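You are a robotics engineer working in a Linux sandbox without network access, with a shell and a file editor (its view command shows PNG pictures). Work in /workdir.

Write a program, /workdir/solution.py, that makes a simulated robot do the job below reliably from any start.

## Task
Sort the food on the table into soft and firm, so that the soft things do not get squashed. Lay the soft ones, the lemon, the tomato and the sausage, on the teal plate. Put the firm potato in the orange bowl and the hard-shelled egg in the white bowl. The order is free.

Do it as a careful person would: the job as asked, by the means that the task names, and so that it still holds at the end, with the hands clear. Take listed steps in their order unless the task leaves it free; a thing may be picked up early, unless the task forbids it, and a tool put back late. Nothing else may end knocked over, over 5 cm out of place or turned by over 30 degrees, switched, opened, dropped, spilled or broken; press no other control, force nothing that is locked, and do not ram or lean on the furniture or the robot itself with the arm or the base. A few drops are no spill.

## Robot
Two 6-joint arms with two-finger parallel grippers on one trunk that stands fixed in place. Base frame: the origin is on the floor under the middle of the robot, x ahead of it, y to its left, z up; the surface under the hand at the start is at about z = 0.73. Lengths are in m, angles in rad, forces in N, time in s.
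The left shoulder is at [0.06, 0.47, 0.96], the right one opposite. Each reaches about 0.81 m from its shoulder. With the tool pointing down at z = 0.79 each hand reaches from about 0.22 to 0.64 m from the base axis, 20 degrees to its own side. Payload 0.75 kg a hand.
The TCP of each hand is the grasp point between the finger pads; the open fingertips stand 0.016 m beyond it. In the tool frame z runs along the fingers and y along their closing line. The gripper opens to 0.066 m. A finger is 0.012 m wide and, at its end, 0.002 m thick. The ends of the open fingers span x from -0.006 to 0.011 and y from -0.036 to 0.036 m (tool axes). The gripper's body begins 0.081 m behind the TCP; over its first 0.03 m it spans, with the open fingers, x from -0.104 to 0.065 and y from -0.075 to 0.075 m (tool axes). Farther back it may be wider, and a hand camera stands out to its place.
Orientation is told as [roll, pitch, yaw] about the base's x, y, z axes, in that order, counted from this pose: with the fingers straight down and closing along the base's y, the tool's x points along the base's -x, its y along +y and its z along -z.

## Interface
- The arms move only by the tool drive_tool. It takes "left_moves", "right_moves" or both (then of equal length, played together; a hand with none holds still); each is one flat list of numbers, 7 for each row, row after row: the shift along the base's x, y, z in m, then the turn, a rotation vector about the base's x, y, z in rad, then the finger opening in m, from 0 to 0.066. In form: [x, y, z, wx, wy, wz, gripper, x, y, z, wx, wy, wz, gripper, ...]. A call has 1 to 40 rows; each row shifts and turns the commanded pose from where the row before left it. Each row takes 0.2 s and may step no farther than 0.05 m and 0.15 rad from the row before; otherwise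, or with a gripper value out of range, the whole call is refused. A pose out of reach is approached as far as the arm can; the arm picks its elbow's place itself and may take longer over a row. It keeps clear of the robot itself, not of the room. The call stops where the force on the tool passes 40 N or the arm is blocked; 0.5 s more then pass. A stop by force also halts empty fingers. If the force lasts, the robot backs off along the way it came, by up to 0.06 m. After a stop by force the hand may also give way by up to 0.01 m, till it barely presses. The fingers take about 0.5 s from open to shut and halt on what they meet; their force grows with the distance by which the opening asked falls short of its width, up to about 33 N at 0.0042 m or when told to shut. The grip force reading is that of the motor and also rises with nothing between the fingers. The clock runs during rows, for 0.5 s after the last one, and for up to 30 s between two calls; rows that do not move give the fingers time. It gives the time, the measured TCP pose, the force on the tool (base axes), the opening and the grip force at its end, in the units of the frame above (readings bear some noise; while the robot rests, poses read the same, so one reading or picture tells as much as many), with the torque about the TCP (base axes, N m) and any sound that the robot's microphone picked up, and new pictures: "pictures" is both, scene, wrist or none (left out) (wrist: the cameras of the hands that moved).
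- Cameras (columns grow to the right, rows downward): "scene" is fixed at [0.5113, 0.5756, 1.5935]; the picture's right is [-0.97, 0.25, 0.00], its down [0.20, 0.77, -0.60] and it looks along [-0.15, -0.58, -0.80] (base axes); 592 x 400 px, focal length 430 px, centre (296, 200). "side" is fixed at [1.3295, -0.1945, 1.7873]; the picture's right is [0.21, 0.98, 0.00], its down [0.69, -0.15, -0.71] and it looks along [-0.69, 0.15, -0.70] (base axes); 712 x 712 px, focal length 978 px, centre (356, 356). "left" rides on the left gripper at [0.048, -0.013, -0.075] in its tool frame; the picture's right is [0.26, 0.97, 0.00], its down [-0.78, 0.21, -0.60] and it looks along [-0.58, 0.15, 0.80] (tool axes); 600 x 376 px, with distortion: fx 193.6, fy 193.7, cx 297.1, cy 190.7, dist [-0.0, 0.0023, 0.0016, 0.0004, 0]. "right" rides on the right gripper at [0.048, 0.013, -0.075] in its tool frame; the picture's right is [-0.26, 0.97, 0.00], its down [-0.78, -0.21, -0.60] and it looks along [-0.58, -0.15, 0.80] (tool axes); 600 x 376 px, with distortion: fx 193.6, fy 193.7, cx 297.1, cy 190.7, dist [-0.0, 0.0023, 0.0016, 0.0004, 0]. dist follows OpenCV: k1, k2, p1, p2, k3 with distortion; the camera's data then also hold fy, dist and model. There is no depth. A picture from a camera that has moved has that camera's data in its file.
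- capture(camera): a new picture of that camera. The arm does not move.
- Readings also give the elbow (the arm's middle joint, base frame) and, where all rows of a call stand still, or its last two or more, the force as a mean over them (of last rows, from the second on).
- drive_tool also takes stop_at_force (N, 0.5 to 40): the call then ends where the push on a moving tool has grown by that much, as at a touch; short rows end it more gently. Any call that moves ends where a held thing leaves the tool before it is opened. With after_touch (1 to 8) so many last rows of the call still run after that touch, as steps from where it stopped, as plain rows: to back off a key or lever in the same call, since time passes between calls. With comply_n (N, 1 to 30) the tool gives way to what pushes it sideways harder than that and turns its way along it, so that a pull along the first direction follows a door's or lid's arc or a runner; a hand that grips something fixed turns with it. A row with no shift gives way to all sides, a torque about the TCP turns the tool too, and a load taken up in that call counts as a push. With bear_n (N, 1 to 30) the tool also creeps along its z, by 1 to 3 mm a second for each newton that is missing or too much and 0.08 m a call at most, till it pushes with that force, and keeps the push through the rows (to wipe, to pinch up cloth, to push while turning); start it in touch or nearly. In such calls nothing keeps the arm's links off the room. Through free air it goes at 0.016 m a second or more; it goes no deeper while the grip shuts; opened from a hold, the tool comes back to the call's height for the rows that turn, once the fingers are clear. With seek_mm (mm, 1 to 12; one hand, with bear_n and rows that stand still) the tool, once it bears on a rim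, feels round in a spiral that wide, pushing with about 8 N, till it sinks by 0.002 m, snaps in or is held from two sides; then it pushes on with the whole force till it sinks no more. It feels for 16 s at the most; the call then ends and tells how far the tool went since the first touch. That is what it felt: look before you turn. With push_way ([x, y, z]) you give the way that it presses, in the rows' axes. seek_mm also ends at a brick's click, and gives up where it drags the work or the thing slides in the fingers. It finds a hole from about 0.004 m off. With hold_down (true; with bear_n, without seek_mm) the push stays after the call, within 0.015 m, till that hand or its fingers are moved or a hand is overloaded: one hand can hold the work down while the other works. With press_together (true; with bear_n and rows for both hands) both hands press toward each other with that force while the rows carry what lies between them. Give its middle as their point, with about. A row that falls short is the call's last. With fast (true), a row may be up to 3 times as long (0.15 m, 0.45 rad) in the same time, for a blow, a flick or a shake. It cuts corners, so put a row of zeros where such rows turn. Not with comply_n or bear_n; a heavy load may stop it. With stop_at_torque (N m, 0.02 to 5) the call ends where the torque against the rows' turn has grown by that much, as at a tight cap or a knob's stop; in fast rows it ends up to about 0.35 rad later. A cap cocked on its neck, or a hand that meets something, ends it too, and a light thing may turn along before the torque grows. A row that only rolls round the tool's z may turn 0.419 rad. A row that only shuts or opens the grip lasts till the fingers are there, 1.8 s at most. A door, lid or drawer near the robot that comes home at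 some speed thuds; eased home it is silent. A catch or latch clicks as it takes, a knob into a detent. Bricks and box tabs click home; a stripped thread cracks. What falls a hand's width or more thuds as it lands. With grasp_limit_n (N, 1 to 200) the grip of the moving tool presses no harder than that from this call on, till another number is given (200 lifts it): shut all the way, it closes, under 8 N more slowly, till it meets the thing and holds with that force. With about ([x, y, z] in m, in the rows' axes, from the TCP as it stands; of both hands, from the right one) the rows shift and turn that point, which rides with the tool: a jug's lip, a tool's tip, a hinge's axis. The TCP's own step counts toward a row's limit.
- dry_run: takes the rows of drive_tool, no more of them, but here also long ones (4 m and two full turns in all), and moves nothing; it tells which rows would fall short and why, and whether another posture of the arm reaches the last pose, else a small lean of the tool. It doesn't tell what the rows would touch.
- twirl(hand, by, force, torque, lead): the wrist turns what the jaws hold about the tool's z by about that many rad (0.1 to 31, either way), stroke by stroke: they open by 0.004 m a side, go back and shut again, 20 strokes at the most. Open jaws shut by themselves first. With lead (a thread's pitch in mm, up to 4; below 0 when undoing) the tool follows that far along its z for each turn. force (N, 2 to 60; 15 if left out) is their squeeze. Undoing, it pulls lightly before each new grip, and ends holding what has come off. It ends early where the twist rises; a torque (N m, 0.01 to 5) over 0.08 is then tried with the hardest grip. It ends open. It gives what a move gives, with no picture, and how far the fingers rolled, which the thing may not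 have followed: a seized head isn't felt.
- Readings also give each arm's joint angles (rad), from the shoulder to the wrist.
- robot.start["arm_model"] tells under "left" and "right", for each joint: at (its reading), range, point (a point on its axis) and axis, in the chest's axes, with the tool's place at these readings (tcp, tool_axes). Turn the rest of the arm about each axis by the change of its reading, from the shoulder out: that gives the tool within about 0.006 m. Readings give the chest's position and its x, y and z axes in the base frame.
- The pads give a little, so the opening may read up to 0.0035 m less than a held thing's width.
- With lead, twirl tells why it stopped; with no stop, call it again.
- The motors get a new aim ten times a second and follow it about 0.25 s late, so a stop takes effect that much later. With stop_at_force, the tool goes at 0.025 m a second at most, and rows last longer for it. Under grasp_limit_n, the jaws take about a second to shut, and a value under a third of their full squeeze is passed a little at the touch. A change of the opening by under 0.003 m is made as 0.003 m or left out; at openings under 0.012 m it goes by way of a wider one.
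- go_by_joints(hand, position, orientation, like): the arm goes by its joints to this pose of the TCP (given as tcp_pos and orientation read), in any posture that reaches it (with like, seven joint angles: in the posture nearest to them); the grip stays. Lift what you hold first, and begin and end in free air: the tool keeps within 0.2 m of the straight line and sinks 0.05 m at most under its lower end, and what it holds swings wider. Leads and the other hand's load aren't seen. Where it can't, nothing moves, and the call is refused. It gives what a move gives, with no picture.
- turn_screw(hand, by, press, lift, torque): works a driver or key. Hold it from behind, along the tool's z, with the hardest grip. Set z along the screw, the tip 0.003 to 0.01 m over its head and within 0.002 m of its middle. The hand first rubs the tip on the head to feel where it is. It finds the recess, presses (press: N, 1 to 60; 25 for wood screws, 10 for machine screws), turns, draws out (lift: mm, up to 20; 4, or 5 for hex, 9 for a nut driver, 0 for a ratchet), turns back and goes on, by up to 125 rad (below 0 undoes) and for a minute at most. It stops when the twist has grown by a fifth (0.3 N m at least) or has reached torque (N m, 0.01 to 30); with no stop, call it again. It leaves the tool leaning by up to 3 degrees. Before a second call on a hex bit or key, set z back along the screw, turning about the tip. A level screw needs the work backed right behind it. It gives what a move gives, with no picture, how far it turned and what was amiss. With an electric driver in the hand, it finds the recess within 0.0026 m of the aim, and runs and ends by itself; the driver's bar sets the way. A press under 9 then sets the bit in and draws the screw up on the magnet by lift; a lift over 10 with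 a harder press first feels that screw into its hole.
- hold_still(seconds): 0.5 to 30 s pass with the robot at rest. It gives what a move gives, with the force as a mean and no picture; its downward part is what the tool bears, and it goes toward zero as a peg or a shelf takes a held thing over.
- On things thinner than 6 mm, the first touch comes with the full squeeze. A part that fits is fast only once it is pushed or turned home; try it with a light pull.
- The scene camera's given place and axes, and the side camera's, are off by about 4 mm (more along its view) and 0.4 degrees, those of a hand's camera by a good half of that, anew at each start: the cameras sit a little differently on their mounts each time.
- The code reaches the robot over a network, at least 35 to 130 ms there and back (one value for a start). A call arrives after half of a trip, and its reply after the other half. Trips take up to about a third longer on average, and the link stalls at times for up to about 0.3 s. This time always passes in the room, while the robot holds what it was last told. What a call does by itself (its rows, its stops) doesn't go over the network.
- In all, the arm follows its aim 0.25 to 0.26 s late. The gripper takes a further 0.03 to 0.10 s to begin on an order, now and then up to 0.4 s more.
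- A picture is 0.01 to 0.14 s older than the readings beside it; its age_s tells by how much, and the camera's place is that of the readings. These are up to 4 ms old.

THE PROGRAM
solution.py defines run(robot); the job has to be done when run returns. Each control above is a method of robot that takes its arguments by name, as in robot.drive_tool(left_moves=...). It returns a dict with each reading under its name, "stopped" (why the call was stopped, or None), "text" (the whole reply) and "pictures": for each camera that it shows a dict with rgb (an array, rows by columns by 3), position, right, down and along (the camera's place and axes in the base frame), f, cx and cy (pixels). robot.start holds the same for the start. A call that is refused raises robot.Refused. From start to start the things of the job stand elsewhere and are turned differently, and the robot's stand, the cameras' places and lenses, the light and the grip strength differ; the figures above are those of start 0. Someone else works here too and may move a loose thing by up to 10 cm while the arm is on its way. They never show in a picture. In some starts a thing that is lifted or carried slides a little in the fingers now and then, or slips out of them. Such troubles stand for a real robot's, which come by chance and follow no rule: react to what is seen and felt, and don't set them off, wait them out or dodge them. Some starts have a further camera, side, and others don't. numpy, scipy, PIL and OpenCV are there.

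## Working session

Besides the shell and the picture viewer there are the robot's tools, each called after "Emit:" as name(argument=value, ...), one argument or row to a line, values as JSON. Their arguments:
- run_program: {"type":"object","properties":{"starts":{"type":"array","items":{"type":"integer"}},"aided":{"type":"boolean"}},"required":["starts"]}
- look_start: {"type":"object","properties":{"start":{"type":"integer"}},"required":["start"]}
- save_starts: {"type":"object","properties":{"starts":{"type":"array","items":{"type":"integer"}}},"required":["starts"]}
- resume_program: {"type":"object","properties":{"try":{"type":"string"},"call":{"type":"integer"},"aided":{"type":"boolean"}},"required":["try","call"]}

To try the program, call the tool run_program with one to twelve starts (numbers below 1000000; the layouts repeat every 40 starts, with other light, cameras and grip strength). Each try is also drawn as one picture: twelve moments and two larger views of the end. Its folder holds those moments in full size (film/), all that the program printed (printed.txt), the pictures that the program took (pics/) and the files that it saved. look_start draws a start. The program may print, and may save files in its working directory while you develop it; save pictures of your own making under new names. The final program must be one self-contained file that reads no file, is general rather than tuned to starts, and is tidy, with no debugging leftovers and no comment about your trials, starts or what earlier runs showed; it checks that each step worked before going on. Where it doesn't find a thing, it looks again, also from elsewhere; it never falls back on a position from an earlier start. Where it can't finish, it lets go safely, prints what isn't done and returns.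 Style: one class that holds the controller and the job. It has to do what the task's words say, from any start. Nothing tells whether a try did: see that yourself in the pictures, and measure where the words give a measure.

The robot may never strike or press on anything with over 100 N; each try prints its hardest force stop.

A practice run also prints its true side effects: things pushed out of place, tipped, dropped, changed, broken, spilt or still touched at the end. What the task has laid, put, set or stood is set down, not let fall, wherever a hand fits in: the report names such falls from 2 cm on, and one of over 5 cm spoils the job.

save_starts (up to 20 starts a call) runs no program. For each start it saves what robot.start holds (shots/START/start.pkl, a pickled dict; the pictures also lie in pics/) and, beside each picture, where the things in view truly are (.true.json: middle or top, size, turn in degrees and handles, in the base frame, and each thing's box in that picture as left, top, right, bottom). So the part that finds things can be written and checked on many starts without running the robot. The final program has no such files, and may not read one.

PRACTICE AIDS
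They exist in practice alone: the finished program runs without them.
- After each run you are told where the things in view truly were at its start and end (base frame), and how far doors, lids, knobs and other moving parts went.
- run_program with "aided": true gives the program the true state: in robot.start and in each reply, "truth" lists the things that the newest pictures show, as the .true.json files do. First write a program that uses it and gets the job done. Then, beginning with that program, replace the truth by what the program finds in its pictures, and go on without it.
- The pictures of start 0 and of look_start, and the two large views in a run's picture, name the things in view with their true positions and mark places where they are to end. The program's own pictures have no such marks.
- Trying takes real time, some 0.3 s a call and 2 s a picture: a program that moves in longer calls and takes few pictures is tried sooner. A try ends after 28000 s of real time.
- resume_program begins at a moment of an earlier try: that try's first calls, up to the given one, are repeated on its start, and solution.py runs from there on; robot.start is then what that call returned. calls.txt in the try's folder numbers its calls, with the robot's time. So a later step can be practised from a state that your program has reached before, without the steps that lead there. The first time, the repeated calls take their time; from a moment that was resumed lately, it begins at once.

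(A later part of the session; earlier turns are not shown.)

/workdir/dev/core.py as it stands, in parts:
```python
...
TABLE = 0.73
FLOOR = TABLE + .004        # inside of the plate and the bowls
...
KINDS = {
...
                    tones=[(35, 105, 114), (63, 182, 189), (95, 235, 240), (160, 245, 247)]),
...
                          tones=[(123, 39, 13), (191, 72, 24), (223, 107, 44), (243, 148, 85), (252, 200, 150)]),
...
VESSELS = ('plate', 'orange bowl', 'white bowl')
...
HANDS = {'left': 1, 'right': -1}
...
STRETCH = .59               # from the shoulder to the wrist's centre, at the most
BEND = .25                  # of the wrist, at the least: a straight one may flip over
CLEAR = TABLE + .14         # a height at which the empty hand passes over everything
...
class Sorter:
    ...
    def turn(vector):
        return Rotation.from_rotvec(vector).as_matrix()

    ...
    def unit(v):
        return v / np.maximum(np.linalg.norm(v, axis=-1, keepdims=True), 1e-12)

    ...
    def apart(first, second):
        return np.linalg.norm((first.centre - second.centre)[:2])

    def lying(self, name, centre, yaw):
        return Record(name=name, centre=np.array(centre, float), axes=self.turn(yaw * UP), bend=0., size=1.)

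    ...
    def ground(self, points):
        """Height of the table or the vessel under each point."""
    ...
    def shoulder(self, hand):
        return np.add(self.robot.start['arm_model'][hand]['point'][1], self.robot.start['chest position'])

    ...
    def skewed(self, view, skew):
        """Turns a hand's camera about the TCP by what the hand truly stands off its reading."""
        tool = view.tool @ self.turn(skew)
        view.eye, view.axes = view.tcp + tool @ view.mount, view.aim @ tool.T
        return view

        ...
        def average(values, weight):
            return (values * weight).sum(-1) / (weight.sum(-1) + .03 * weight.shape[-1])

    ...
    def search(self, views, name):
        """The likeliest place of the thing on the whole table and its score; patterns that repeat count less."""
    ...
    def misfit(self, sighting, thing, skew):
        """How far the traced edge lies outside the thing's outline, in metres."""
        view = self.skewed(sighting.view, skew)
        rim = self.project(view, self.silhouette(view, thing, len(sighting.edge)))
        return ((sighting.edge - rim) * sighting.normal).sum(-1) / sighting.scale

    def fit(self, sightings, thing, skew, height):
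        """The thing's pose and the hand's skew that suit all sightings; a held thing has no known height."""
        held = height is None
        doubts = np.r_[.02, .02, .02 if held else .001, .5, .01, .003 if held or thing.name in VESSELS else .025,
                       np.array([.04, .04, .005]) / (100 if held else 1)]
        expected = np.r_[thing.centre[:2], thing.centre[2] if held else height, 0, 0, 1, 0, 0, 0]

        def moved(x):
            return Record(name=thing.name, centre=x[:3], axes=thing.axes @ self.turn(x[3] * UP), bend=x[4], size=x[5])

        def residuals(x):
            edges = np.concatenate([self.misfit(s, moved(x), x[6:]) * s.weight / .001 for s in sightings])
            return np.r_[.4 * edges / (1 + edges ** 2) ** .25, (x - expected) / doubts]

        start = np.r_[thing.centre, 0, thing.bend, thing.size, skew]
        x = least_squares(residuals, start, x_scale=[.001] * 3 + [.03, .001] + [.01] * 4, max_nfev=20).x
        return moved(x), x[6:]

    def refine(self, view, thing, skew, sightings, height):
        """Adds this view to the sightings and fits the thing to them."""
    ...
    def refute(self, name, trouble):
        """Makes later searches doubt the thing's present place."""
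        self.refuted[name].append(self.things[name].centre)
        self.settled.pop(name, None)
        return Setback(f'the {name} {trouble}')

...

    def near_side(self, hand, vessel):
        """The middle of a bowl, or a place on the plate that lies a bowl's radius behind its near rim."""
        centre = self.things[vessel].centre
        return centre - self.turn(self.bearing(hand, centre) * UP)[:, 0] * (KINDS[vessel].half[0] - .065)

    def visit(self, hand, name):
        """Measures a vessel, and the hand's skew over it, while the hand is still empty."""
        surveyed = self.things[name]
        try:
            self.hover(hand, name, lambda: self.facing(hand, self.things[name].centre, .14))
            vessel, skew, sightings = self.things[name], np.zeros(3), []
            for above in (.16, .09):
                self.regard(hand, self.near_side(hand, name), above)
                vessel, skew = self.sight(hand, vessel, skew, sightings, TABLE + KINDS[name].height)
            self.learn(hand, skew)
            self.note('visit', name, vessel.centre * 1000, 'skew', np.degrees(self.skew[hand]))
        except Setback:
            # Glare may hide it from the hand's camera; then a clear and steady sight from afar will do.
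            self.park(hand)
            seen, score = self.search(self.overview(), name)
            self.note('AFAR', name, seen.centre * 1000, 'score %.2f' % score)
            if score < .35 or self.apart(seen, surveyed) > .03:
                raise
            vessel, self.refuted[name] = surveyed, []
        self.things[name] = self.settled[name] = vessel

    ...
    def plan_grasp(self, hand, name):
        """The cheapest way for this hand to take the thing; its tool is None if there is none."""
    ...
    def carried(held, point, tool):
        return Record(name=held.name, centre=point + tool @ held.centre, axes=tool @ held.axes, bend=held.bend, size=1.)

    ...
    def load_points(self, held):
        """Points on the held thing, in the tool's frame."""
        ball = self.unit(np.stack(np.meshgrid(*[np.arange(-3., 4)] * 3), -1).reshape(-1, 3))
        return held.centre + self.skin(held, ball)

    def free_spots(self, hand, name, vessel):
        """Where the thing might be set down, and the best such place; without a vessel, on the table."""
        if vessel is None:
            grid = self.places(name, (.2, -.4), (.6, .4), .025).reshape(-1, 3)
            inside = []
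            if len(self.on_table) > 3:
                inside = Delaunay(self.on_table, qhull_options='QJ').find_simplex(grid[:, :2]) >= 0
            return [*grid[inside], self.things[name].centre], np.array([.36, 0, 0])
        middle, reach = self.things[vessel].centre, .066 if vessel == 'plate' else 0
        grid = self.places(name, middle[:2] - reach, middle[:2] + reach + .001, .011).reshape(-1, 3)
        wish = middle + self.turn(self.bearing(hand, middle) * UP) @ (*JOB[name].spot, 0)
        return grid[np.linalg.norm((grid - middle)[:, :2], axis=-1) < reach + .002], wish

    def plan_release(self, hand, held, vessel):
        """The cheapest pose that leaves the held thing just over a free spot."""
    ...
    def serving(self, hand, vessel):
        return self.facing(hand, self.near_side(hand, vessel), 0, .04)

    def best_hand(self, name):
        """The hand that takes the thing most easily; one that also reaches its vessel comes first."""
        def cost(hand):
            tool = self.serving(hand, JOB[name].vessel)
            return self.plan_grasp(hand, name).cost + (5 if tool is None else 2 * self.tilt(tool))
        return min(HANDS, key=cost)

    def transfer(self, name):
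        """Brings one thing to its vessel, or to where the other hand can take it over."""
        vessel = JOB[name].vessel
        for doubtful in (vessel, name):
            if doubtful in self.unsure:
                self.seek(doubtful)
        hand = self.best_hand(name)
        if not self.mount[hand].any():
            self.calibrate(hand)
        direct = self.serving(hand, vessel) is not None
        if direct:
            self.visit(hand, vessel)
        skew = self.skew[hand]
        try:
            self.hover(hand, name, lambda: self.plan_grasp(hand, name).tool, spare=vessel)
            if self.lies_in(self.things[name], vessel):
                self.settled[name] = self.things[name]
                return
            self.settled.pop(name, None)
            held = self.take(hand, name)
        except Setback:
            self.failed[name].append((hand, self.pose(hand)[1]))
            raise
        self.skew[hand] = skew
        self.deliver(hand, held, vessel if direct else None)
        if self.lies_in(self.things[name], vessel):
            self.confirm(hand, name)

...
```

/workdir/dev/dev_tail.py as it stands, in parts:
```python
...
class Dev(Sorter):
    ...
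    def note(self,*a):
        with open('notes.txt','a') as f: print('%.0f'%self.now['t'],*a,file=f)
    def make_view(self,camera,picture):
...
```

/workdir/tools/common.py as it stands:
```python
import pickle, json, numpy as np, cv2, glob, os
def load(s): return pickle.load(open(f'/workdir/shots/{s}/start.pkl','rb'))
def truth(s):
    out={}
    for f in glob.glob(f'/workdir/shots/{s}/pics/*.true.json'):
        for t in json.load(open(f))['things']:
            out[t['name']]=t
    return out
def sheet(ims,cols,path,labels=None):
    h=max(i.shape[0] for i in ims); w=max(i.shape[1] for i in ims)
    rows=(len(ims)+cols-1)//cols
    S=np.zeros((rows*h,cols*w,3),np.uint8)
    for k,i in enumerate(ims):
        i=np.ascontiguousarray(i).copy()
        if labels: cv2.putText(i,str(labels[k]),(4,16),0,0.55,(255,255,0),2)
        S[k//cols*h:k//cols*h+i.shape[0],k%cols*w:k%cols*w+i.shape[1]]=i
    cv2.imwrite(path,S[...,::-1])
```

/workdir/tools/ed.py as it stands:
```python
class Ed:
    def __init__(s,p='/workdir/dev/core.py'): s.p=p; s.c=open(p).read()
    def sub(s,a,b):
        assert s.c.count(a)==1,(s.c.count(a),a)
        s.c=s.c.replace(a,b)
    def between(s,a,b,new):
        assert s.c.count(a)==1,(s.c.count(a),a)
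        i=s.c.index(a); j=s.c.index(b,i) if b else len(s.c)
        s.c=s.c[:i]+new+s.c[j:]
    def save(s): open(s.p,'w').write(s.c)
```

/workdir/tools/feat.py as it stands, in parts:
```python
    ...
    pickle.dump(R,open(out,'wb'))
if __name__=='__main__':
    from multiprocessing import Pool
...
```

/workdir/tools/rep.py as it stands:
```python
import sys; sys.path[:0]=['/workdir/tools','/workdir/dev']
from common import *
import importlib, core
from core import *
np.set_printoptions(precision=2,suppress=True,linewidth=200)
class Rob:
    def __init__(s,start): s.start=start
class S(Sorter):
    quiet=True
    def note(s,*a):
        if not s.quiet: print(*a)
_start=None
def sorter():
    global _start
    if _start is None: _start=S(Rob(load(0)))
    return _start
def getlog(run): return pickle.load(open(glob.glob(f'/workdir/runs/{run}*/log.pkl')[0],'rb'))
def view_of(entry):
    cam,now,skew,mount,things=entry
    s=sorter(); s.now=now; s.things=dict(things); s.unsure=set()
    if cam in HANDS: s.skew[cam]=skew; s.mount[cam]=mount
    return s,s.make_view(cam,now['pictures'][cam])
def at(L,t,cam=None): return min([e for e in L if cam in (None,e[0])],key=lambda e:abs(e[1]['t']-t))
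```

View /workdir/view/a.png

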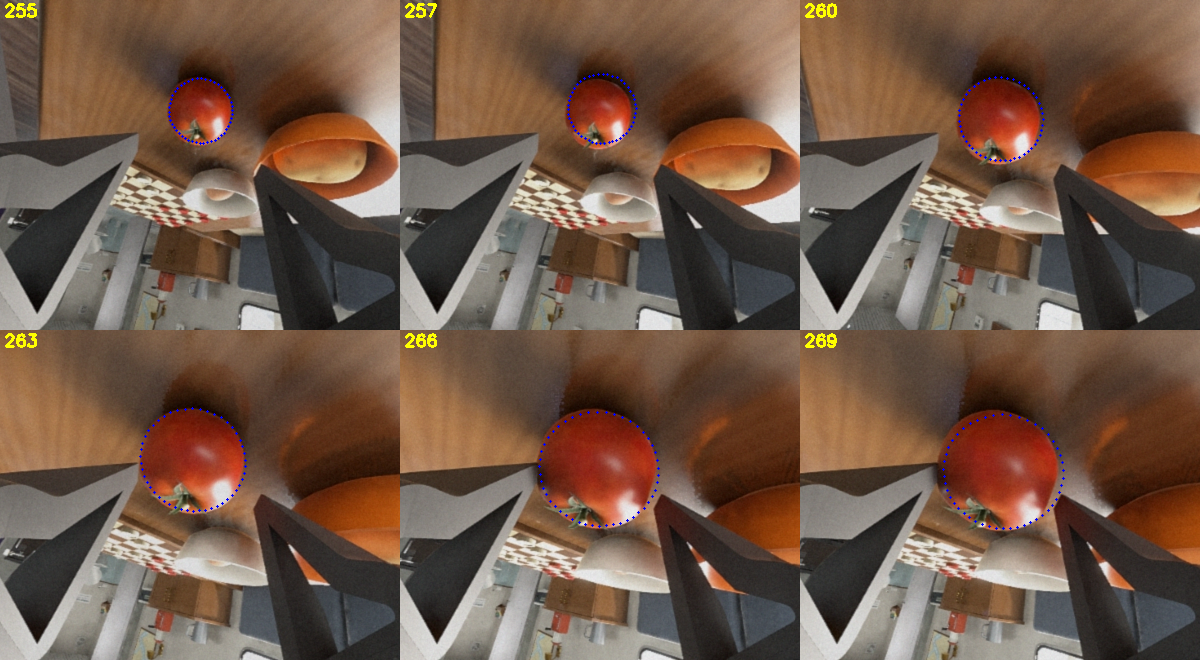

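```bash
cd /workdir/tools; cat > ttom.py <<'E'
from feat import *
import copy
def seqs():
    out=[]
    for f in sorted(glob.glob('/workdir/runs/02[3-9]_*/notes.txt')+glob.glob('/workdir/runs/034_*/notes.txt')):
        lines=open(f).read().split('\n'); L=None
        for i,l in enumerate(lines):
            if ' take tomato' in l:
                ts=[]
                for m in lines[i+1:]:
                    if 'sight tomato' not in m: break
                    ts.append(float(m.split()[0]))
                L=L or pickle.load(open(f.replace('notes.txt','log.pkl'),'rb')); hand=l.split()[3]
                w=next((float(m.split()[3]) for m in lines[i:] if ' shut ' in m or 'SETBACK' in m and 0),0)
                es=[at(L,t,hand) for t in ts[:4]]
                out.append((f.split('/')[-2],float(l.split()[5]),w,[(e[0],dict(e[1],pictures={hand:e[1]['pictures'][hand]}),*e[2:]) for e in es]))
    return out
if not os.path.exists('/workdir/data/tom.pkl'): pickle.dump(seqs(),open('/workdir/data/tom.pkl','wb'))
Q=sorted(pickle.load(open('/workdir/data/tom.pkl','rb')),key=lambda q:q[1])
def run(a):
    half,height=a; KINDS['tomato'].half=half; R=[]
    for tag,tilt,w,es in Q:
        thing=copy.deepcopy(es[0][4]['tomato']); skew=np.zeros(3); sg=[]
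        for e in es:
            X,v=view_of(e); thing,skew=X.refine(X.skewed(v,skew),thing,skew,sg,TABLE+height)
        rms=np.sqrt(np.mean([np.average(np.minimum(np.abs(X.misfit(s,thing,skew)),.004)**2,weights=s.weight) for s in sg]))
        R.append((tilt,w,thing.size,rms*1000,(thing.centre-v.tcp)@(v.tool@X.turn(skew))[:,2]*1000))
    return np.array(R)
if __name__=='__main__':
    from multiprocessing import Pool
    A=[((.0333,.0333,.029),.028),((.033,.033,.0305),.028),((.0325,.0325,.0315),.028),((.0325,.0325,.0325),.028),((.033,.033,.0315),.03)]
    RR=Pool(2).map(run,A,1); print('tilt',RR[0][:,0]); print('width',RR[0][:,1].round(0))
    for a,R in zip(A,RR):
        lo,hi=R[:,0]<6,R[:,0]>12
        print(a,'size %.3f+-%.3f | %.3f+-%.3f  rms %.2f | %.2f  depth change %.1f | %.1f'%(R[lo,2].mean(),R[lo,2].std(),R[hi,2].mean(),R[hi,2].std(),R[lo,3].mean(),R[hi,3].mean(),(R-RR[0])[lo,4].mean(),(R-RR[0])[hi,4].mean()),R[-5:,2])
E
export OMP_NUM_THREADS=1 OPENBLAS_NUM_THREADS=1; python3 ttom.py
cat > tfar.py <<'E'
from rep import *
X=sorter()
for n,v in(('egg','white bowl'),('potato','orange bowl')):
  for r in (.70,.72,.73,.74,.75,.76,.77,.78):
    c=X.shoulder('right')+r*np.array([np.cos(.54),np.sin(.54),0]); c[2]=.786
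    X.things={v:X.lying(v,c,0)}; th=X.lying(n,[.35,-.1,TABLE+KINDS[n].height],.9); X.things[n]=th; g=X.plan_grasp('right',n); p=th.centre-g.back*g.tool[:,2]
    held=Record(name=n,centre=(th.centre-p)@g.tool,axes=g.tool.T@th.axes,bend=0,size=1,width=2*KINDS[n].half[1]-.003)
    try:
        q=X.plan_release('right',held,v); t=X.carried(held,q.point,q.tool); pts=q.point+X.load_points(held)@q.tool.T
        print(n,r,'tilt %.0f off %.0f gap %.0f over floor %.0f'%(np.degrees(X.tilt(q.tool)),X.apart(t,X.things[v])*1000,(pts[:,2]-X.ground(pts)).min()*1000,(t.centre[2]-FLOOR-KINDS[n].height)*1000),'stretch %.3f'%np.linalg.norm(q.point-.2*q.tool[:,2]-X.shoulder('right')),X.serving('right',v) is not None)
    except Setback as s: print(n,r,'no')
E
python3 tfar.py
```

```text
tilt [ 0.  0.  0.  0.  0.  0.  0.  0.  0.  0.  0.  0.  0.  0.  0.  0.  1.  1.  3.  3.  6.  6.  7. 11. 15. 16. 30. 30. 30. 32. 38. 38.]
width [62. 62. 61. 62. 63. 62. 62. 64. 63. 63. 62. 62. 61. 61. 64. 62. 63. 63. 62. 62. 62. 63. 62. 61. 62. 61. 64. 64. 64. 63. 58. 60.]
((0.0333, 0.0333, 0.029), 0.028) size 1.001+-0.013 | 1.032+-0.043  rms 0.63 | 1.13  depth change 0.0 | 0.0 [1.09 1.09 1.01 1.   0.99]
((0.033, 0.033, 0.0305), 0.028) size 1.005+-0.012 | 1.027+-0.043  rms 0.59 | 1.03  depth change 0.0 | 0.4 [1.08 1.08 1.   0.99 0.98]
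((0.0325, 0.0325, 0.0315), 0.028) size 1.015+-0.013 | 1.029+-0.040  rms 0.58 | 1.05  depth change -0.0 | 0.4 [1.08 1.08 1.   0.99 0.98]
((0.0325, 0.0325, 0.0325), 0.028) size 1.013+-0.013 | 1.022+-0.038  rms 0.58 | 1.10  depth change 0.1 | 0.6 [1.07 1.07 1.   0.98 0.98]
((0.033, 0.033, 0.0315), 0.03) size 0.996+-0.011 | 1.009+-0.039  rms 0.58 | 1.05  depth change -1.7 | -1.6 [1.06 1.06 0.99 0.97 0.96]Traceback (most recent call last):
  File "/workdir/tools/tfar.py", line 6, in <module>
    X.things={v:X.lying(v,c,0)}; th=X.lying(n,[.35,-.1,TABLE+KINDS[n].height],.9); X.things[n]=th; g=X.plan_grasp('right',n); p=th.centre-g.back*g.tool[:,2]
                                                                                                     ~~~~~~~~~~~~^^^^^^^^^^^
  File "/workdir/dev/core.py", line 765, in plan_grasp
    under = [vessel for vessel in VESSELS if self.lies_in(thing, vessel)]
                                             ~~~~~~~~~~~~^^^^^^^^^^^^^^^
  File "/workdir/dev/core.py", line 161, in lies_in
    return self.apart(thing, self.things[vessel]) < KINDS[vessel].half[0] - .02
                             ~~~~~~~~~~~^^^^^^^^
KeyError: 'plate'
```

```bash
cd /workdir/tools; sed -i "s/X.things={v:X.lying(v,c,0)};/X.things={k:X.lying(k,c if k==v else [.5,.5,.75],0) for k in VESSELS};/" tfar.py; python3 tfar.py; python3 - <<'E'
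import glob,re,numpy as np,collections
D=collections.defaultdict(list)
for f in sorted(glob.glob('/workdir/runs/02[3-9]_*/notes.txt')+glob.glob('/workdir/runs/034_*/notes.txt')):
    L=open(f).read().split('\n'); size=None; first=False
    for l in L:
        m=re.search(r'sight (\w+) .*size (\S+)',l)
        if m: size=float(m[2])
        if ' take ' in l: hand=l.split()[3]; tilt=float(l.split()[5])
        if ' shut ' in l: first=True; w=float(l.split()[3])
        m=re.search(r'seat (\w+) \[(.*?)\] \[(.*?)\]',l)
        if m and first:
            first=False; a,b=[np.array(x.split(),float) for x in m.groups()[1:]]; D[m[1]].append((size,b[2]-a[2],tilt,w,f.split('/')[-2]))
for k,v in D.items():
    a=np.array([x[:4] for x in v]); print(k,len(a),'size %.3f+-%.3f seat-pred %.1f+-%.1f corr %.2f slope %.0f'%(a[:,0].mean(),a[:,0].std(),a[:,1].mean(),a[:,1].std(),np.corrcoef(a[:,0],a[:,1])[0,1],np.polyfit(a[:,0],a[:,1],1)[0]),[(x[4][4:],x[0]) for x in sorted(v)[-3:]])
E
```

```text
egg 0.7 tilt 39 off 0 gap 9 over floor 13 stretch 0.571 True
egg 0.72 tilt 46 off 0 gap 16 over floor 20 stretch 0.574 True
egg 0.73 tilt 47 off 0 gap 17 over floor 21 stretch 0.581 True
egg 0.74 no
egg 0.75 no
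egg 0.76 no
egg 0.77 no
egg 0.78 no
potato 0.7 tilt 39 off 0 gap 4 over floor 15 stretch 0.570 True
potato 0.72 tilt 46 off 0 gap 4 over floor 17 stretch 0.572 True
potato 0.73 tilt 47 off 0 gap 4 over floor 17 stretch 0.579 True
potato 0.74 no
potato 0.75 no
potato 0.76 no
potato 0.77 no
potato 0.78 no
egg 36 size 0.997+-0.013 seat-pred 0.9+-2.6 corr -0.87 slope -174 [('start14', 1.018), ('start45', 1.022), ('start5', 1.025)]
potato 30 size 1.006+-0.014 seat-pred 0.1+-1.6 corr -0.88 slope -100 [('start46', 1.024), ('start45', 1.024), ('start86', 1.025)]
sausage 31 size 1.008+-0.007 seat-pred -0.7+-1.7 corr -0.58 slope -155 [('start26', 1.021), ('start26', 1.021), ('start15', 1.026)]
tomato 31 size 1.008+-0.024 seat-pred 0.5+-4.1 corr -0.68 slope -115 [('start15', 1.027), ('start26', 1.086), ('start26', 1.094)]
lemon 31 size 0.993+-0.009 seat-pred 0.3+-1.2 corr -0.93 slope -129 [('start26', 1.009), ('start15', 1.011), ('start16', 1.012)]
```

```bash
cd /workdir; python3 - <<'E'
import sys; sys.path.insert(0,'tools')
from ed import Ed
e=Ed()
e.sub("""        held = height is None
        doubts = np.r_[.02, .02, .02 if held else .001, .5, .01, .003 if held or thing.name in VESSELS else .025,
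                       np.array([.04, .04, .005]) / (100 if held else 1)]
""","""        held = height is None
        upward, size = (.02, .003) if held else (.001, .003) if thing.name in VESSELS else (.002, .02)
        doubts = np.r_[.02, .02, upward, .5, .01, size, np.array([.04, .04, .005]) / (100 if held else 1)]
""")
e.between("    def near_side(self","    def visit(self",'''    def near_side(self, hand, vessel):
        """The middle of a bowl or, in a far bowl and on the plate, a place that lies nearer to the shoulder."""
        centre = self.things[vessel].centre
        way = (centre - self.shoulder(hand)) * [1, 1, 0]
        return centre - self.unit(way) * (.046 if vessel == 'plate' else np.clip(np.linalg.norm(way) - RANGE, 0, .042))

''')
e.sub("BEND = .25 ","RANGE = .73                 # level distance from the shoulder up to which the hand gets down into a bowl\nBEND = .25 ")
e.sub("""        middle, reach = self.things[vessel].centre, .066 if vessel == 'plate' else 0
""","""        middle, reach = (self.things[vessel].centre, .066) if vessel == 'plate' else (self.near_side(hand, vessel), 0)
""")
e.sub("""        hand = self.best_hand(name)
        if not self.mount""","""        if all(self.serving(hand, vessel) is None for hand in HANDS):
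            raise self.refute(vessel, 'is out of the reach of both hands')
        hand = self.best_hand(name)
        if not self.mount""")
e.save()
E
cd tools; python3 tfar.py; sed -i 's/^    A=.*/    A=[((.0333,.0333,.029),.028),((.033,.033,.0305),.028)]/' ttom.py;  python3 ttom.py | tail -2
```

```text
egg 0.7 tilt 39 off 0 gap 9 over floor 13 stretch 0.571 True
egg 0.72 tilt 46 off 0 gap 16 over floor 20 stretch 0.574 True
egg 0.73 tilt 47 off 0 gap 17 over floor 21 stretch 0.581 True
egg 0.74 tilt 47 off 10 gap 20 over floor 25 stretch 0.581 True
egg 0.75 tilt 47 off 20 gap 14 over floor 22 stretch 0.581 True
egg 0.76 tilt 47 off 30 gap 16 over floor 33 stretch 0.580 True
egg 0.77 tilt 47 off 40 gap 4 over floor 39 stretch 0.580 True
egg 0.78 no
potato 0.7 tilt 39 off 0 gap 4 over floor 15 stretch 0.570 True
potato 0.72 tilt 46 off 0 gap 4 over floor 17 stretch 0.572 True
potato 0.73 tilt 47 off 0 gap 4 over floor 17 stretch 0.579 True
potato 0.74 tilt 47 off 10 gap 4 over floor 21 stretch 0.579 True
potato 0.75 tilt 47 off 20 gap 4 over floor 32 stretch 0.578 True
potato 0.76 tilt 47 off 30 gap 26 over floor 47 stretch 0.578 True
potato 0.77 tilt 48 off 40 gap 18 over floor 56 stretch 0.575 True
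potato 0.78 no
((0.0333, 0.0333, 0.029), 0.028) size 1.001+-0.009 | 1.021+-0.024  rms 0.63 | 1.09  depth change 0.0 | 0.0 [1.05 1.05 1.01 1.01 1.  ]
((0.033, 0.033, 0.0305), 0.028) size 1.004+-0.009 | 1.020+-0.023  rms 0.58 | 0.98  depth change -0.0 | 0.8 [1.05 1.05 1.01 1.   1.  ]
```

```bash
cd /workdir; ls runs | tail -5; cat tools/build.sh; cat tools/final.sh; wc -l dev/core.py
```

```text
034_start21
034_start26
034_start28
034_start86
034_start94
#!/bin/bash
cd /workdir; (cat dev/core.py; echo "NOSIDE=${1:-0}; BLIND=[${2:-}]"; cat dev/dev_tail.py) > solution.py; python3 -c "import ast;ast.parse(open('solution.py').read())"
#!/bin/bash
cd /workdir; grep -v '^\s*self\.note(' dev/core.py > solution.py; python3 -m py_compile solution.py && echo compiled
grep -n note solution.py; awk 'length>125{print FILENAME": "FNR": "length}' solution.py; wc -l solution.py
python3 -m pyflakes solution.py 2>/dev/null
1090 dev/core.py
```

```bash
cd /workdir; sed -n 1,420p dev/core.py
```

```text
"""Sorts the food: the soft things onto the teal plate, the potato and the egg into their bowls."""
from types import SimpleNamespace as Record

import cv2
import numpy as np
from scipy.optimize import least_squares
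from scipy.spatial import Delaunay, cKDTree
from scipy.spatial.transform import Rotation

TABLE = 0.73
FLOOR = TABLE + .004        # inside of the plate and the bowls
DECK = .87                  # top of the robot's grey platform
DECK_FRONT = .16
WHITE = (255, 255, 255)

# half: half axes, the long one first; height: of the middle (of a vessel: the rim) over its support;
# tones: the colour from shade to glare; spread: how far a colour may stray from these.
KINDS = {
    'plate': Record(half=(.111, .111, .012), height=.019, spread=.19,
                    tones=[(35, 105, 114), (63, 182, 189), (95, 235, 240), (160, 245, 247)]),
    'orange bowl': Record(half=(.0675, .0675, .058), height=.056, spread=.14,
                          tones=[(123, 39, 13), (191, 72, 24), (223, 107, 44), (243, 148, 85), (252, 200, 150)]),
    'white bowl': Record(half=(.0675, .0675, .058), height=.056, spread=.07,
                         tones=[(115, 108, 98), (191, 183, 170), (222, 219, 209), WHITE]),
    'tomato': Record(half=(.0333, .0333, .029), height=.028, spread=.14,
                     tones=[(90, 25, 14), (152, 50, 28), (224, 82, 44), (252, 127, 92)]),
    'lemon': Record(half=(.041, .0295, .029), height=.0285, spread=.13,
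                    tones=[(122, 88, 18), (195, 158, 33), (230, 200, 62), (245, 235, 125), (253, 254, 200), WHITE]),
    'potato': Record(half=(.047, .0335, .0275), height=.027, spread=.065,
                     tones=[(85, 58, 30), (154, 117, 71), (192, 150, 95), (224, 186, 123), (242, 213, 149),
                            (252, 242, 182), WHITE]),
    'sausage': Record(half=(.059, .0123, .012), height=.012, spread=.06,
                      tones=[(117, 80, 65), (196, 149, 133), (226, 181, 164), (243, 205, 189), WHITE]),
    'egg': Record(half=(.028, .0215, .0215), height=.021, spread=.055,
                  tones=[(85, 56, 40), (151, 106, 81), (191, 139, 110), (224, 174, 141), (242, 205, 173),
                         (252, 237, 210), WHITE]),
}
VESSELS = ('plate', 'orange bowl', 'white bowl')

# squeeze: N; back: how far the TCP stays short of the thing's middle; spot: the wished place from the
# vessel's middle, away from the shoulder and across. What rolls most comes last.
JOB = {
    'egg': Record(vessel='white bowl', squeeze=7, back=.006, spot=(0, 0)),
    'potato': Record(vessel='orange bowl', squeeze=18, back=.008, spot=(0, 0)),
    'sausage': Record(vessel='plate', squeeze=1, back=.007, spot=(-.055, 0)),
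    'tomato': Record(vessel='plate', squeeze=4.5, back=.02, spot=(.015, -.046)),
    'lemon': Record(vessel='plate', squeeze=4.5, back=.003, spot=(.015, .046)),
}
ATTEMPTS = 7                # for each thing

HANDS = {'left': 1, 'right': -1}
DOWN = np.diag([-1., 1, -1])
UP = np.array([0, 0, 1.])
OPEN = .066
WRIST = .2                  # from the TCP back to the wrist's centre
ARM = .606                  # upper arm and forearm together
STRETCH = .59               # from the shoulder to the wrist's centre, at the most
RANGE = .73                 # level distance from the shoulder up to which the hand gets down into a bowl
BEND = .25                  # of the wrist, at the least: a straight one may flip over
CLEAR = TABLE + .14         # a height at which the empty hand passes over everything
JOINTS = [0, 1, 3, 4, 5, 6]
PLAY = np.array([.0035, .023, .011, .004, .006, .006])      # how far friction holds each joint back
# Edges of an open finger as the hand's camera sees them, its bulk, and the face of the gripper's body.
FINGER_EDGES = np.array([[(-.025, .0394, -.05), (-.0036, .0336, .01)], [(-.002, .033, .0155), (.004, .033, .0155)],
                         [(.0092, .0367, .012), (.0155, .0511, -.02)]])
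FINGER = np.array([[(x, y, z) for x in xs] for y, z, xs in (
    (.035, .016, (-.004, .007)), (.041, 0, (-.007, .011)), (.051, -.02, (-.014, .016)), (.07, -.05, (-.03, .022)))])
BODY = np.array([(x, y, -.081) for x in np.linspace(-.104, .065, 6) for y in np.linspace(-.075, .075, 5)])
# The corners of the hand that come nearest to the platform.
CORNERS = np.array([(x, side * y, z) for side in (1, -1) for x, y, z in (
    (-.043, .07, -.06), (.047, .07, -.06), (0, .083, -.06), (.085, 0, -.118), (0, .088, -.12))])


class Setback(Exception):
    """A step did not work out; the thing has to be looked for and taken anew."""


class Sorter:
    def __init__(self, robot):
        self.robot = robot
        self.now = robot.start
        self.lag = {hand: np.zeros(6) for hand in HANDS}        # of the joints behind their command
        self.skew = {hand: np.zeros(3) for hand in HANDS}       # true turn of the hand from its reading
        self.mount = {hand: np.zeros(3) for hand in HANDS}      # true place of its camera from the given one
        self.reach = dict.fromkeys(HANDS, .56)                  # the stretch from which the hand begins to lean
        self.opening = dict.fromkeys(HANDS, OPEN)
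        self.tables = self.colour_tables()
        self.things = {}                                        # where each thing is thought to be
        self.settled = {}                                       # as seen from close by, where they are to stay
        self.unsure = set()
        self.refuted = {name: [] for name in KINDS}
        self.attempts = dict.fromkeys(JOB, 0)
        self.failed = {name: [] for name in JOB}                # hands and tools with which taking it went wrong
        self.on_table = []                                      # places that are known to be on the table

    # ------------------------------------------------------------------ geometry

    @staticmethod
    def turn(vector):
        return Rotation.from_rotvec(vector).as_matrix()

    @staticmethod
    def between(first, second):
        return Rotation.from_matrix(second @ first.T).as_rotvec()

    @staticmethod
    def unit(v):
        return v / np.maximum(np.linalg.norm(v, axis=-1, keepdims=True), 1e-12)

    @staticmethod
    def wrap(angle, middle=0., period=2 * np.pi):
        return middle + (angle - middle + period / 2) % period - period / 2

    @staticmethod
    def apart(first, second):
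        return np.linalg.norm((first.centre - second.centre)[:2])

    def lying(self, name, centre, yaw):
        return Record(name=name, centre=np.array(centre, float), axes=self.turn(yaw * UP), bend=0., size=1.)

    @staticmethod
    def heading(thing):
        return np.arctan2(thing.axes[1, 0], thing.axes[0, 0])

    @staticmethod
    def skin(thing, ball):
        """Points of the unit ball as points on the thing, from its middle; the sausage is blunt and bent."""
        points = ball * KINDS[thing.name].half
        if thing.name == 'sausage':
            t = ball[..., 0] ** 2
            points[..., 1:] *= np.sqrt(1 + t + t ** 2 + t ** 3 + t ** 4)[..., None]
            points[..., 1] += thing.bend * t
        return points * thing.size @ thing.axes.T

    def ground(self, points):
        """Height of the table or the vessel under each point."""
        height = np.full(points.shape[:-1], TABLE)
        for name in VESSELS:
            if name in self.things:
                kind = KINDS[name]
                out = np.linalg.norm(points[..., :2] - self.things[name].centre[:2], axis=-1) / kind.half[0]
                height = np.where(out < 1, FLOOR + (TABLE + kind.height - FLOOR) * out ** 3.5, height)
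        return height

    def room(self, points, ignore):
        """Least distance from the points to the things on the table; vessels count as filled."""
        least = .1
        for name, thing in self.things.items():
            if name in ignore:
                continue
            offset, half = points - thing.centre, np.array(KINDS[name].half)
            if name in VESSELS:
                gap = np.maximum(np.linalg.norm(offset[..., :2], axis=-1) - half[0], offset[..., 2])
            else:
                core = (half[0] - half[1]) * thing.axes[:, 0]
                along = np.clip(offset @ core / (core @ core + 1e-12), -1, 1)
                gap = np.linalg.norm(offset - along[..., None] * core, axis=-1) - half[1]
            least = min(least, gap.min())
        return least

    def lies_in(self, thing, vessel):
        return self.apart(thing, self.things[vessel]) < KINDS[vessel].half[0] - .02

    @staticmethod
    def fingers(points, opening):
        one = points - [0, (OPEN - opening) / 2, 0]
        return np.stack([one, one * [1, -1, 1]])

    def hand_points(self, opening):
        finger = np.linspace(FINGER[:-1], FINGER[1:], 6).reshape(-1, 3)
        return np.concatenate([*self.fingers(finger, opening), BODY])

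    # ------------------------------------------------------------------ arms

    def reading(self, hand):
        tool = Rotation.from_euler('xyz', self.now[hand + '_orientation']).as_matrix() @ DOWN
        return np.array(self.now[hand + '_tcp_pos']), tool

    def sag(self, hand, point):
        """The turn from the hand's reading to its true pose; it swings round with the arm."""
        return self.turn(self.turn(self.bearing(hand, point) * UP) @ self.skew[hand])

    def pose(self, hand):
        point, tool = self.reading(hand)
        return point, self.sag(hand, point) @ tool

    def learn(self, hand, skew):
        """Takes in a further skew that the pictures showed, given in the tool's axes."""
        point, tool = self.pose(hand)
        further = self.turn(-self.bearing(hand, point) * UP) @ tool[:, :2] @ skew[:2]
        self.skew[hand] = np.clip(self.skew[hand] + further, -.12, .12)

    def width(self, hand):
        return self.now[hand + '_gripper_width']

    def shoulder(self, hand):
        return np.add(self.robot.start['arm_model'][hand]['point'][1], self.robot.start['chest position'])

    def bearing(self, hand, point):
        way = point - self.shoulder(hand)
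        return np.arctan2(way[1], way[0])

    def leaning(self, hand, point, yaw, *backs):
        """The most upright tool that points at the point from each of these distances; None if there is none."""
        way, bearing = point - self.shoulder(hand), self.bearing(hand, point)
        tilts = np.arange(0, 1, .02)
        along = np.stack([np.sin(tilts) * np.cos(bearing), np.sin(tilts) * np.sin(bearing), -np.cos(tilts)], -1)
        wrists = np.array([way - (WRIST + back) * along for back in backs])
        stretch = np.linalg.norm(wrists, axis=-1)
        bend = np.arccos(-wrists[..., 2] / stretch) - np.arccos(np.minimum(stretch / ARM, 1)) - tilts
        possible = ((stretch < STRETCH) & (bend > BEND)).all(0)
        if not possible.any():
            return None
        tilt = tilts[np.argmin(np.where(possible, np.maximum(stretch.max(0) - self.reach[hand] - .025 * tilts, 0), 1))]
        tool = self.turn(tilt * np.array([np.sin(bearing), -np.cos(bearing), 0])) @ self.turn(yaw * UP) @ DOWN
        for _ in range(13):     # beside the platform, the hand has to lean away from it
            corners = point + (CORNERS - [0, 0, min(backs)]) @ tool.T
            if np.maximum(corners[:, 0] - DECK_FRONT, corners[:, 2] - DECK - .01).min() > .004:
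                stretch = max(np.linalg.norm(way - (WRIST + back) * tool[:, 2]) for back in backs)
                return tool if stretch < STRETCH else None
            tool = self.turn([0, .05, 0]) @ tool
        return None

    def facing(self, hand, point, *backs):
        return self.leaning(hand, point, self.bearing(hand, point), *backs)

    @staticmethod
    def tilt(tool):
        return np.arccos(np.clip(-tool[2, 2], -1, 1))

    def stance(self, hand, point, tool):
        """A pose as position, lean and yaw, the yaw counted the way round that the wrist can turn."""
        lean = self.unit(np.cross(tool[:, 2], UP)) * self.tilt(tool)
        flat = self.turn(-lean) @ tool @ DOWN
        return np.r_[point, lean, self.wrap(np.arctan2(flat[1, 0], flat[0, 0]), self.bearing(hand, point))]

    def route(self, hand, point, tool, leg):
        """The poses on the straight way from where the hand is, both ends included."""
        start, end = self.stance(hand, *self.pose(hand)), self.stance(hand, point, tool)
        legs = int(max(np.linalg.norm(end[:3] - start[:3]), .1 * abs(end[6] - start[6])) / leg) + 1
        return [(via[:3], self.turn(via[3:6]) @ self.turn(via[6] * UP) @ DOWN)
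                for via in np.linspace(start, end, legs + 1)]

    def forward(self, hand, angles):
        model = self.robot.start['arm_model'][hand]
        frame, shift = np.eye(3), np.array(self.robot.start['chest position'], float)
        axes, points = [], []
        for joint, angle in zip(JOINTS, angles):
            axis, point = np.array(model['axis'][joint]), np.array(model['point'][joint])
            axes.append(frame @ axis)
            points.append(frame @ point + shift)
            swing = self.turn(axis * (angle - model['at'][joint]))
            shift, frame = shift + frame @ (point - swing @ point), frame @ swing
        tcp = frame @ model['tcp'] + shift
        jacobian = np.vstack([np.cross(axes, tcp - np.array(points)).T, np.transpose(axes)])
        return tcp, frame @ np.transpose(model['tool_axes']), jacobian

    def inverse(self, hand, point, tool):
        angles = np.array(self.now[hand + '_joint angles'])[JOINTS]
        for _ in range(60):
            tcp, axes, jacobian = self.forward(hand, angles)
            miss = np.r_[point - tcp, self.between(axes, tool)]
            if np.abs(miss).max() < 2e-5:
                return angles
            change = np.linalg.solve(jacobian.T @ jacobian + 1e-5 * np.eye(6), jacobian.T @ miss)
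            angles = angles + change * min(1, .3 / np.abs(change).max())
        raise Setback(f'the {hand} hand does not reach {point.round(2)}')

    def drive(self, hand, rows, **options):
        moves = [float(x) for row in rows for x in (*row, self.opening[hand])]
        try:
            self.now = self.robot.drive_tool(**{hand + '_moves': moves}, **options)
        except self.robot.Refused as refusal:
            raise Setback(f'a move of the {hand} arm was refused: {refusal}') from refusal
        if self.now['stopped']:
            self.lag[hand] = np.zeros(6)
            if 'force' in self.now['stopped']:
                self.reach[hand] = max(self.reach[hand] - .01, .53)     # a stretched arm takes its friction for a push
            raise Setback(self.now['stopped'])

    def step(self, hand, point, tool, pace):
        """One straight move; it first takes up the play of the joints that change direction."""
        here, there = self.inverse(hand, *self.reading(hand)), self.inverse(hand, point, self.sag(hand, point).T @ tool)
        change, lag = there - here, self.lag[hand]
        slack = .8 * PLAY * np.sign(change) - lag
        lead = lag + slack * (slack * change > 0) * np.clip(np.abs(change) / .002, 0, 1)
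        poses = [self.forward(hand, angles) for angles in (here + lag, here + lead, there + lead)]
        rows = []
        for (start, first, _), (end, second, _), stride in zip(poses, poses[1:], (.04, pace)):
            twist = np.r_[end - start, self.between(first, second)]
            needed = max(np.linalg.norm(twist[:3]) / stride, np.linalg.norm(twist[3:]) / .12)
            count = int(np.clip(np.ceil(needed), 1, 36))
            rows += [twist / count] * count
        self.drive(hand, rows)
        self.lag[hand] = np.clip(there + lead - self.inverse(hand, *self.reading(hand)), -PLAY, PLAY)

    def move(self, hand, point, tool, within=.004, pace=.03, tries=3):
        for via in self.route(hand, point, tool, .14)[1:-1]:
            self.step(hand, *via, pace)
        for _ in range(tries):
            self.step(hand, point, tool, pace)
            if np.linalg.norm(point - self.pose(hand)[0]) < within:
                break

    def set_fingers(self, hand, opening, **options):
        self.opening[hand] = opening
        self.drive(hand, np.zeros((2, 6)), **options)

    def let_go(self, hand, opening):
        """Opens the fingers. They ignore an order under 3 mm, so on a wide thing they may have to shut more first."""
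        free = min(opening - .001, self.width(hand) + .005)
        self.set_fingers(hand, opening)
        for force in (5, 6, 7, 10, 20, 30):
            if self.width(hand) < free:
                self.drive(hand, np.zeros((4, 6)))
            if self.width(hand) >= free:
                return
            self.note('STUCK', self.width(hand), force)
            self.set_fingers(hand, 0, grasp_limit_n=force)
            self.set_fingers(hand, opening)

    def rise(self, hand):
        """Draws the fingers up from round whatever lies between them, then lifts the hand clear of everything."""
        point, tool = self.pose(hand)
        if point[2] < CLEAR - .02:
            point = point + .04 * self.unit(UP - tool[:, 1] * tool[2, 1])
            self.move(hand, point, tool, pace=.008, tries=1)
        if point[2] < CLEAR - .005:
            self.move(hand, np.r_[point[:2], CLEAR], tool, within=.01, pace=.015)

    def regard(self, hand, point, distance):
        """Points the hand at the point from that distance."""
        tool = self.facing(hand, point, distance)
        if tool is None:
            raise Setback(f'the {hand} hand does not reach {point.round(2)}')
        self.move(hand, point - distance * tool[:, 2], tool, within=.01, pace=.015)

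    def park(self, hand):
        side = HANDS[hand]
        rest = np.array([.2, .3 * side, 1.08])
        if np.linalg.norm(self.pose(hand)[0] - rest) > .04:
            self.rise(hand)
            self.move(hand, rest, self.turn(-.8 * side * UP) @ DOWN, pace=.04, tries=1)

    # ------------------------------------------------------------------ pictures

    @staticmethod
    def tint(rgb):
        red, green, blue = channels = np.moveaxis(np.asarray(rgb, np.float32), -1, 0)
        top = channels.max(0)
        return np.stack([(red - green) / (top + 8), (green - blue) / (top + 8), top / 700], -1)

    def colour_tables(self):
        """For each kind of thing, how much each colour looks like it."""
        levels = np.arange(2, 256, 4)
        cube = self.tint(np.stack(np.meshgrid(levels, levels, levels, indexing='ij'), -1)).reshape(-1, 3)
        tables = {}
        for name, kind in KINDS.items():
            path = np.concatenate([np.linspace(a, b, 20) for a, b in zip(kind.tones, kind.tones[1:])])
            distance = cKDTree(self.tint(path)).query(cube)[0] / kind.spread
            telling = 1 if name == 'white bowl' else np.clip(.5 + 4 * np.hypot(cube[:, 0], cube[:, 1]), 0, 1)
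            tables[name] = (telling / (1 + distance ** 2)).astype(np.float32)
        tables['lemon'] *= 1 - .7 * tables['potato'] ** 2
        return tables

    def look(self, camera):
        if camera in HANDS:
            self.drive(camera, np.zeros((1, 6)), pictures='wrist')
        reply = self.now if camera in HANDS else self.robot.capture(camera=camera)
        return self.make_view(camera, reply['pictures'][camera])

    def overview(self):
        return [self.look(camera) for camera in self.robot.start['pictures'] if camera not in HANDS]

    def make_view(self, camera, picture):
        """A picture with its geometry, the fingers masked out and the colours balanced on the robot's grey."""
        rgb = cv2.GaussianBlur(picture['rgb'], (0, 0), .7).astype(np.float32)
        view = Record(
            eye=np.array(picture['position'], float),
            axes=np.array([picture[key] for key in ('right', 'down', 'along')], float),
            focal=np.array([picture['f'], picture.get('fy', picture['f'])]),
            middle=np.array([picture['cx'], picture['cy']]) - .5, lens=picture.get('dist', np.zeros(5)),
            rgb=rgb, free=np.ones(rgb.shape[:2], np.float32))
        if camera in HANDS:
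            view.tcp, view.tool = self.pose(camera)
            read = self.reading(camera)[1]
            view.mount, view.aim = (view.eye - view.tcp) @ read + self.mount[camera], view.axes @ read
            self.skewed(view, np.zeros(3))
            bulk = np.concatenate([FINGER_EDGES.reshape(-1, 3), *FINGER[2:], [(-.04, .04, -.07), (0, .08, -.07)]])
            for finger in self.fingers(bulk, self.width(camera)):
                self.cover(view.free, view, view.tcp + finger @ view.tool.T)
            grey, usual = rgb[view.free == 0], (1.05, 1, .97)
        else:
            deck = np.stack(np.meshgrid(np.arange(0, .14, .005), np.arange(-.35, .35, .005), DECK), -1).reshape(-1, 3)
            grey, usual = self.sample(rgb, self.project(view, deck)), (1.014, 1, 1.018)
        grey = grey[(grey.min(-1) > 20) & (grey.max(-1) < 250)]
        gain = np.clip(usual / np.median(grey / grey[:, 1:2], 0), .85, 1.18) if len(grey) > 50 else 1
        rgb = np.minimum(rgb * (1 + (gain - 1) * np.minimum((255 - rgb) / 20, 1)), 255).astype(np.float32)
        level = rgb.astype(np.int32) >> 2
        view.code = level[..., 0] << 12 | level[..., 1] << 6 | level[..., 2]
        view.lab = cv2.cvtColor(rgb / 255, cv2.COLOR_RGB2Lab)
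        view.slope = self.slopes(view.lab)
        return view

    @staticmethod
    def slopes(lab):
        """For each pixel, the way in which the colour changes (cosine and sine of twice its angle) and how clearly."""
        smooth = cv2.GaussianBlur(lab, (0, 0), .8)
        x, y = cv2.Sobel(smooth, -1, 1, 0) / 8, cv2.Sobel(smooth, -1, 0, 1) / 8
        field = cv2.GaussianBlur(np.stack([x * x - y * y, 2 * x * y, x * x + y * y], -1).sum(-2), (0, 0), 1.6)
        return field / (field[..., 2:] + .64)

    def skewed(self, view, skew):
        """Turns a hand's camera about the TCP by what the hand truly stands off its reading."""
        tool = view.tool @ self.turn(skew)
        view.eye, view.axes = view.tcp + tool @ view.mount, view.aim @ tool.T
        return view

    def cover(self, mask, view, points):
        hull = cv2.convexHull(self.project(view, points).round().astype(np.int32))
```

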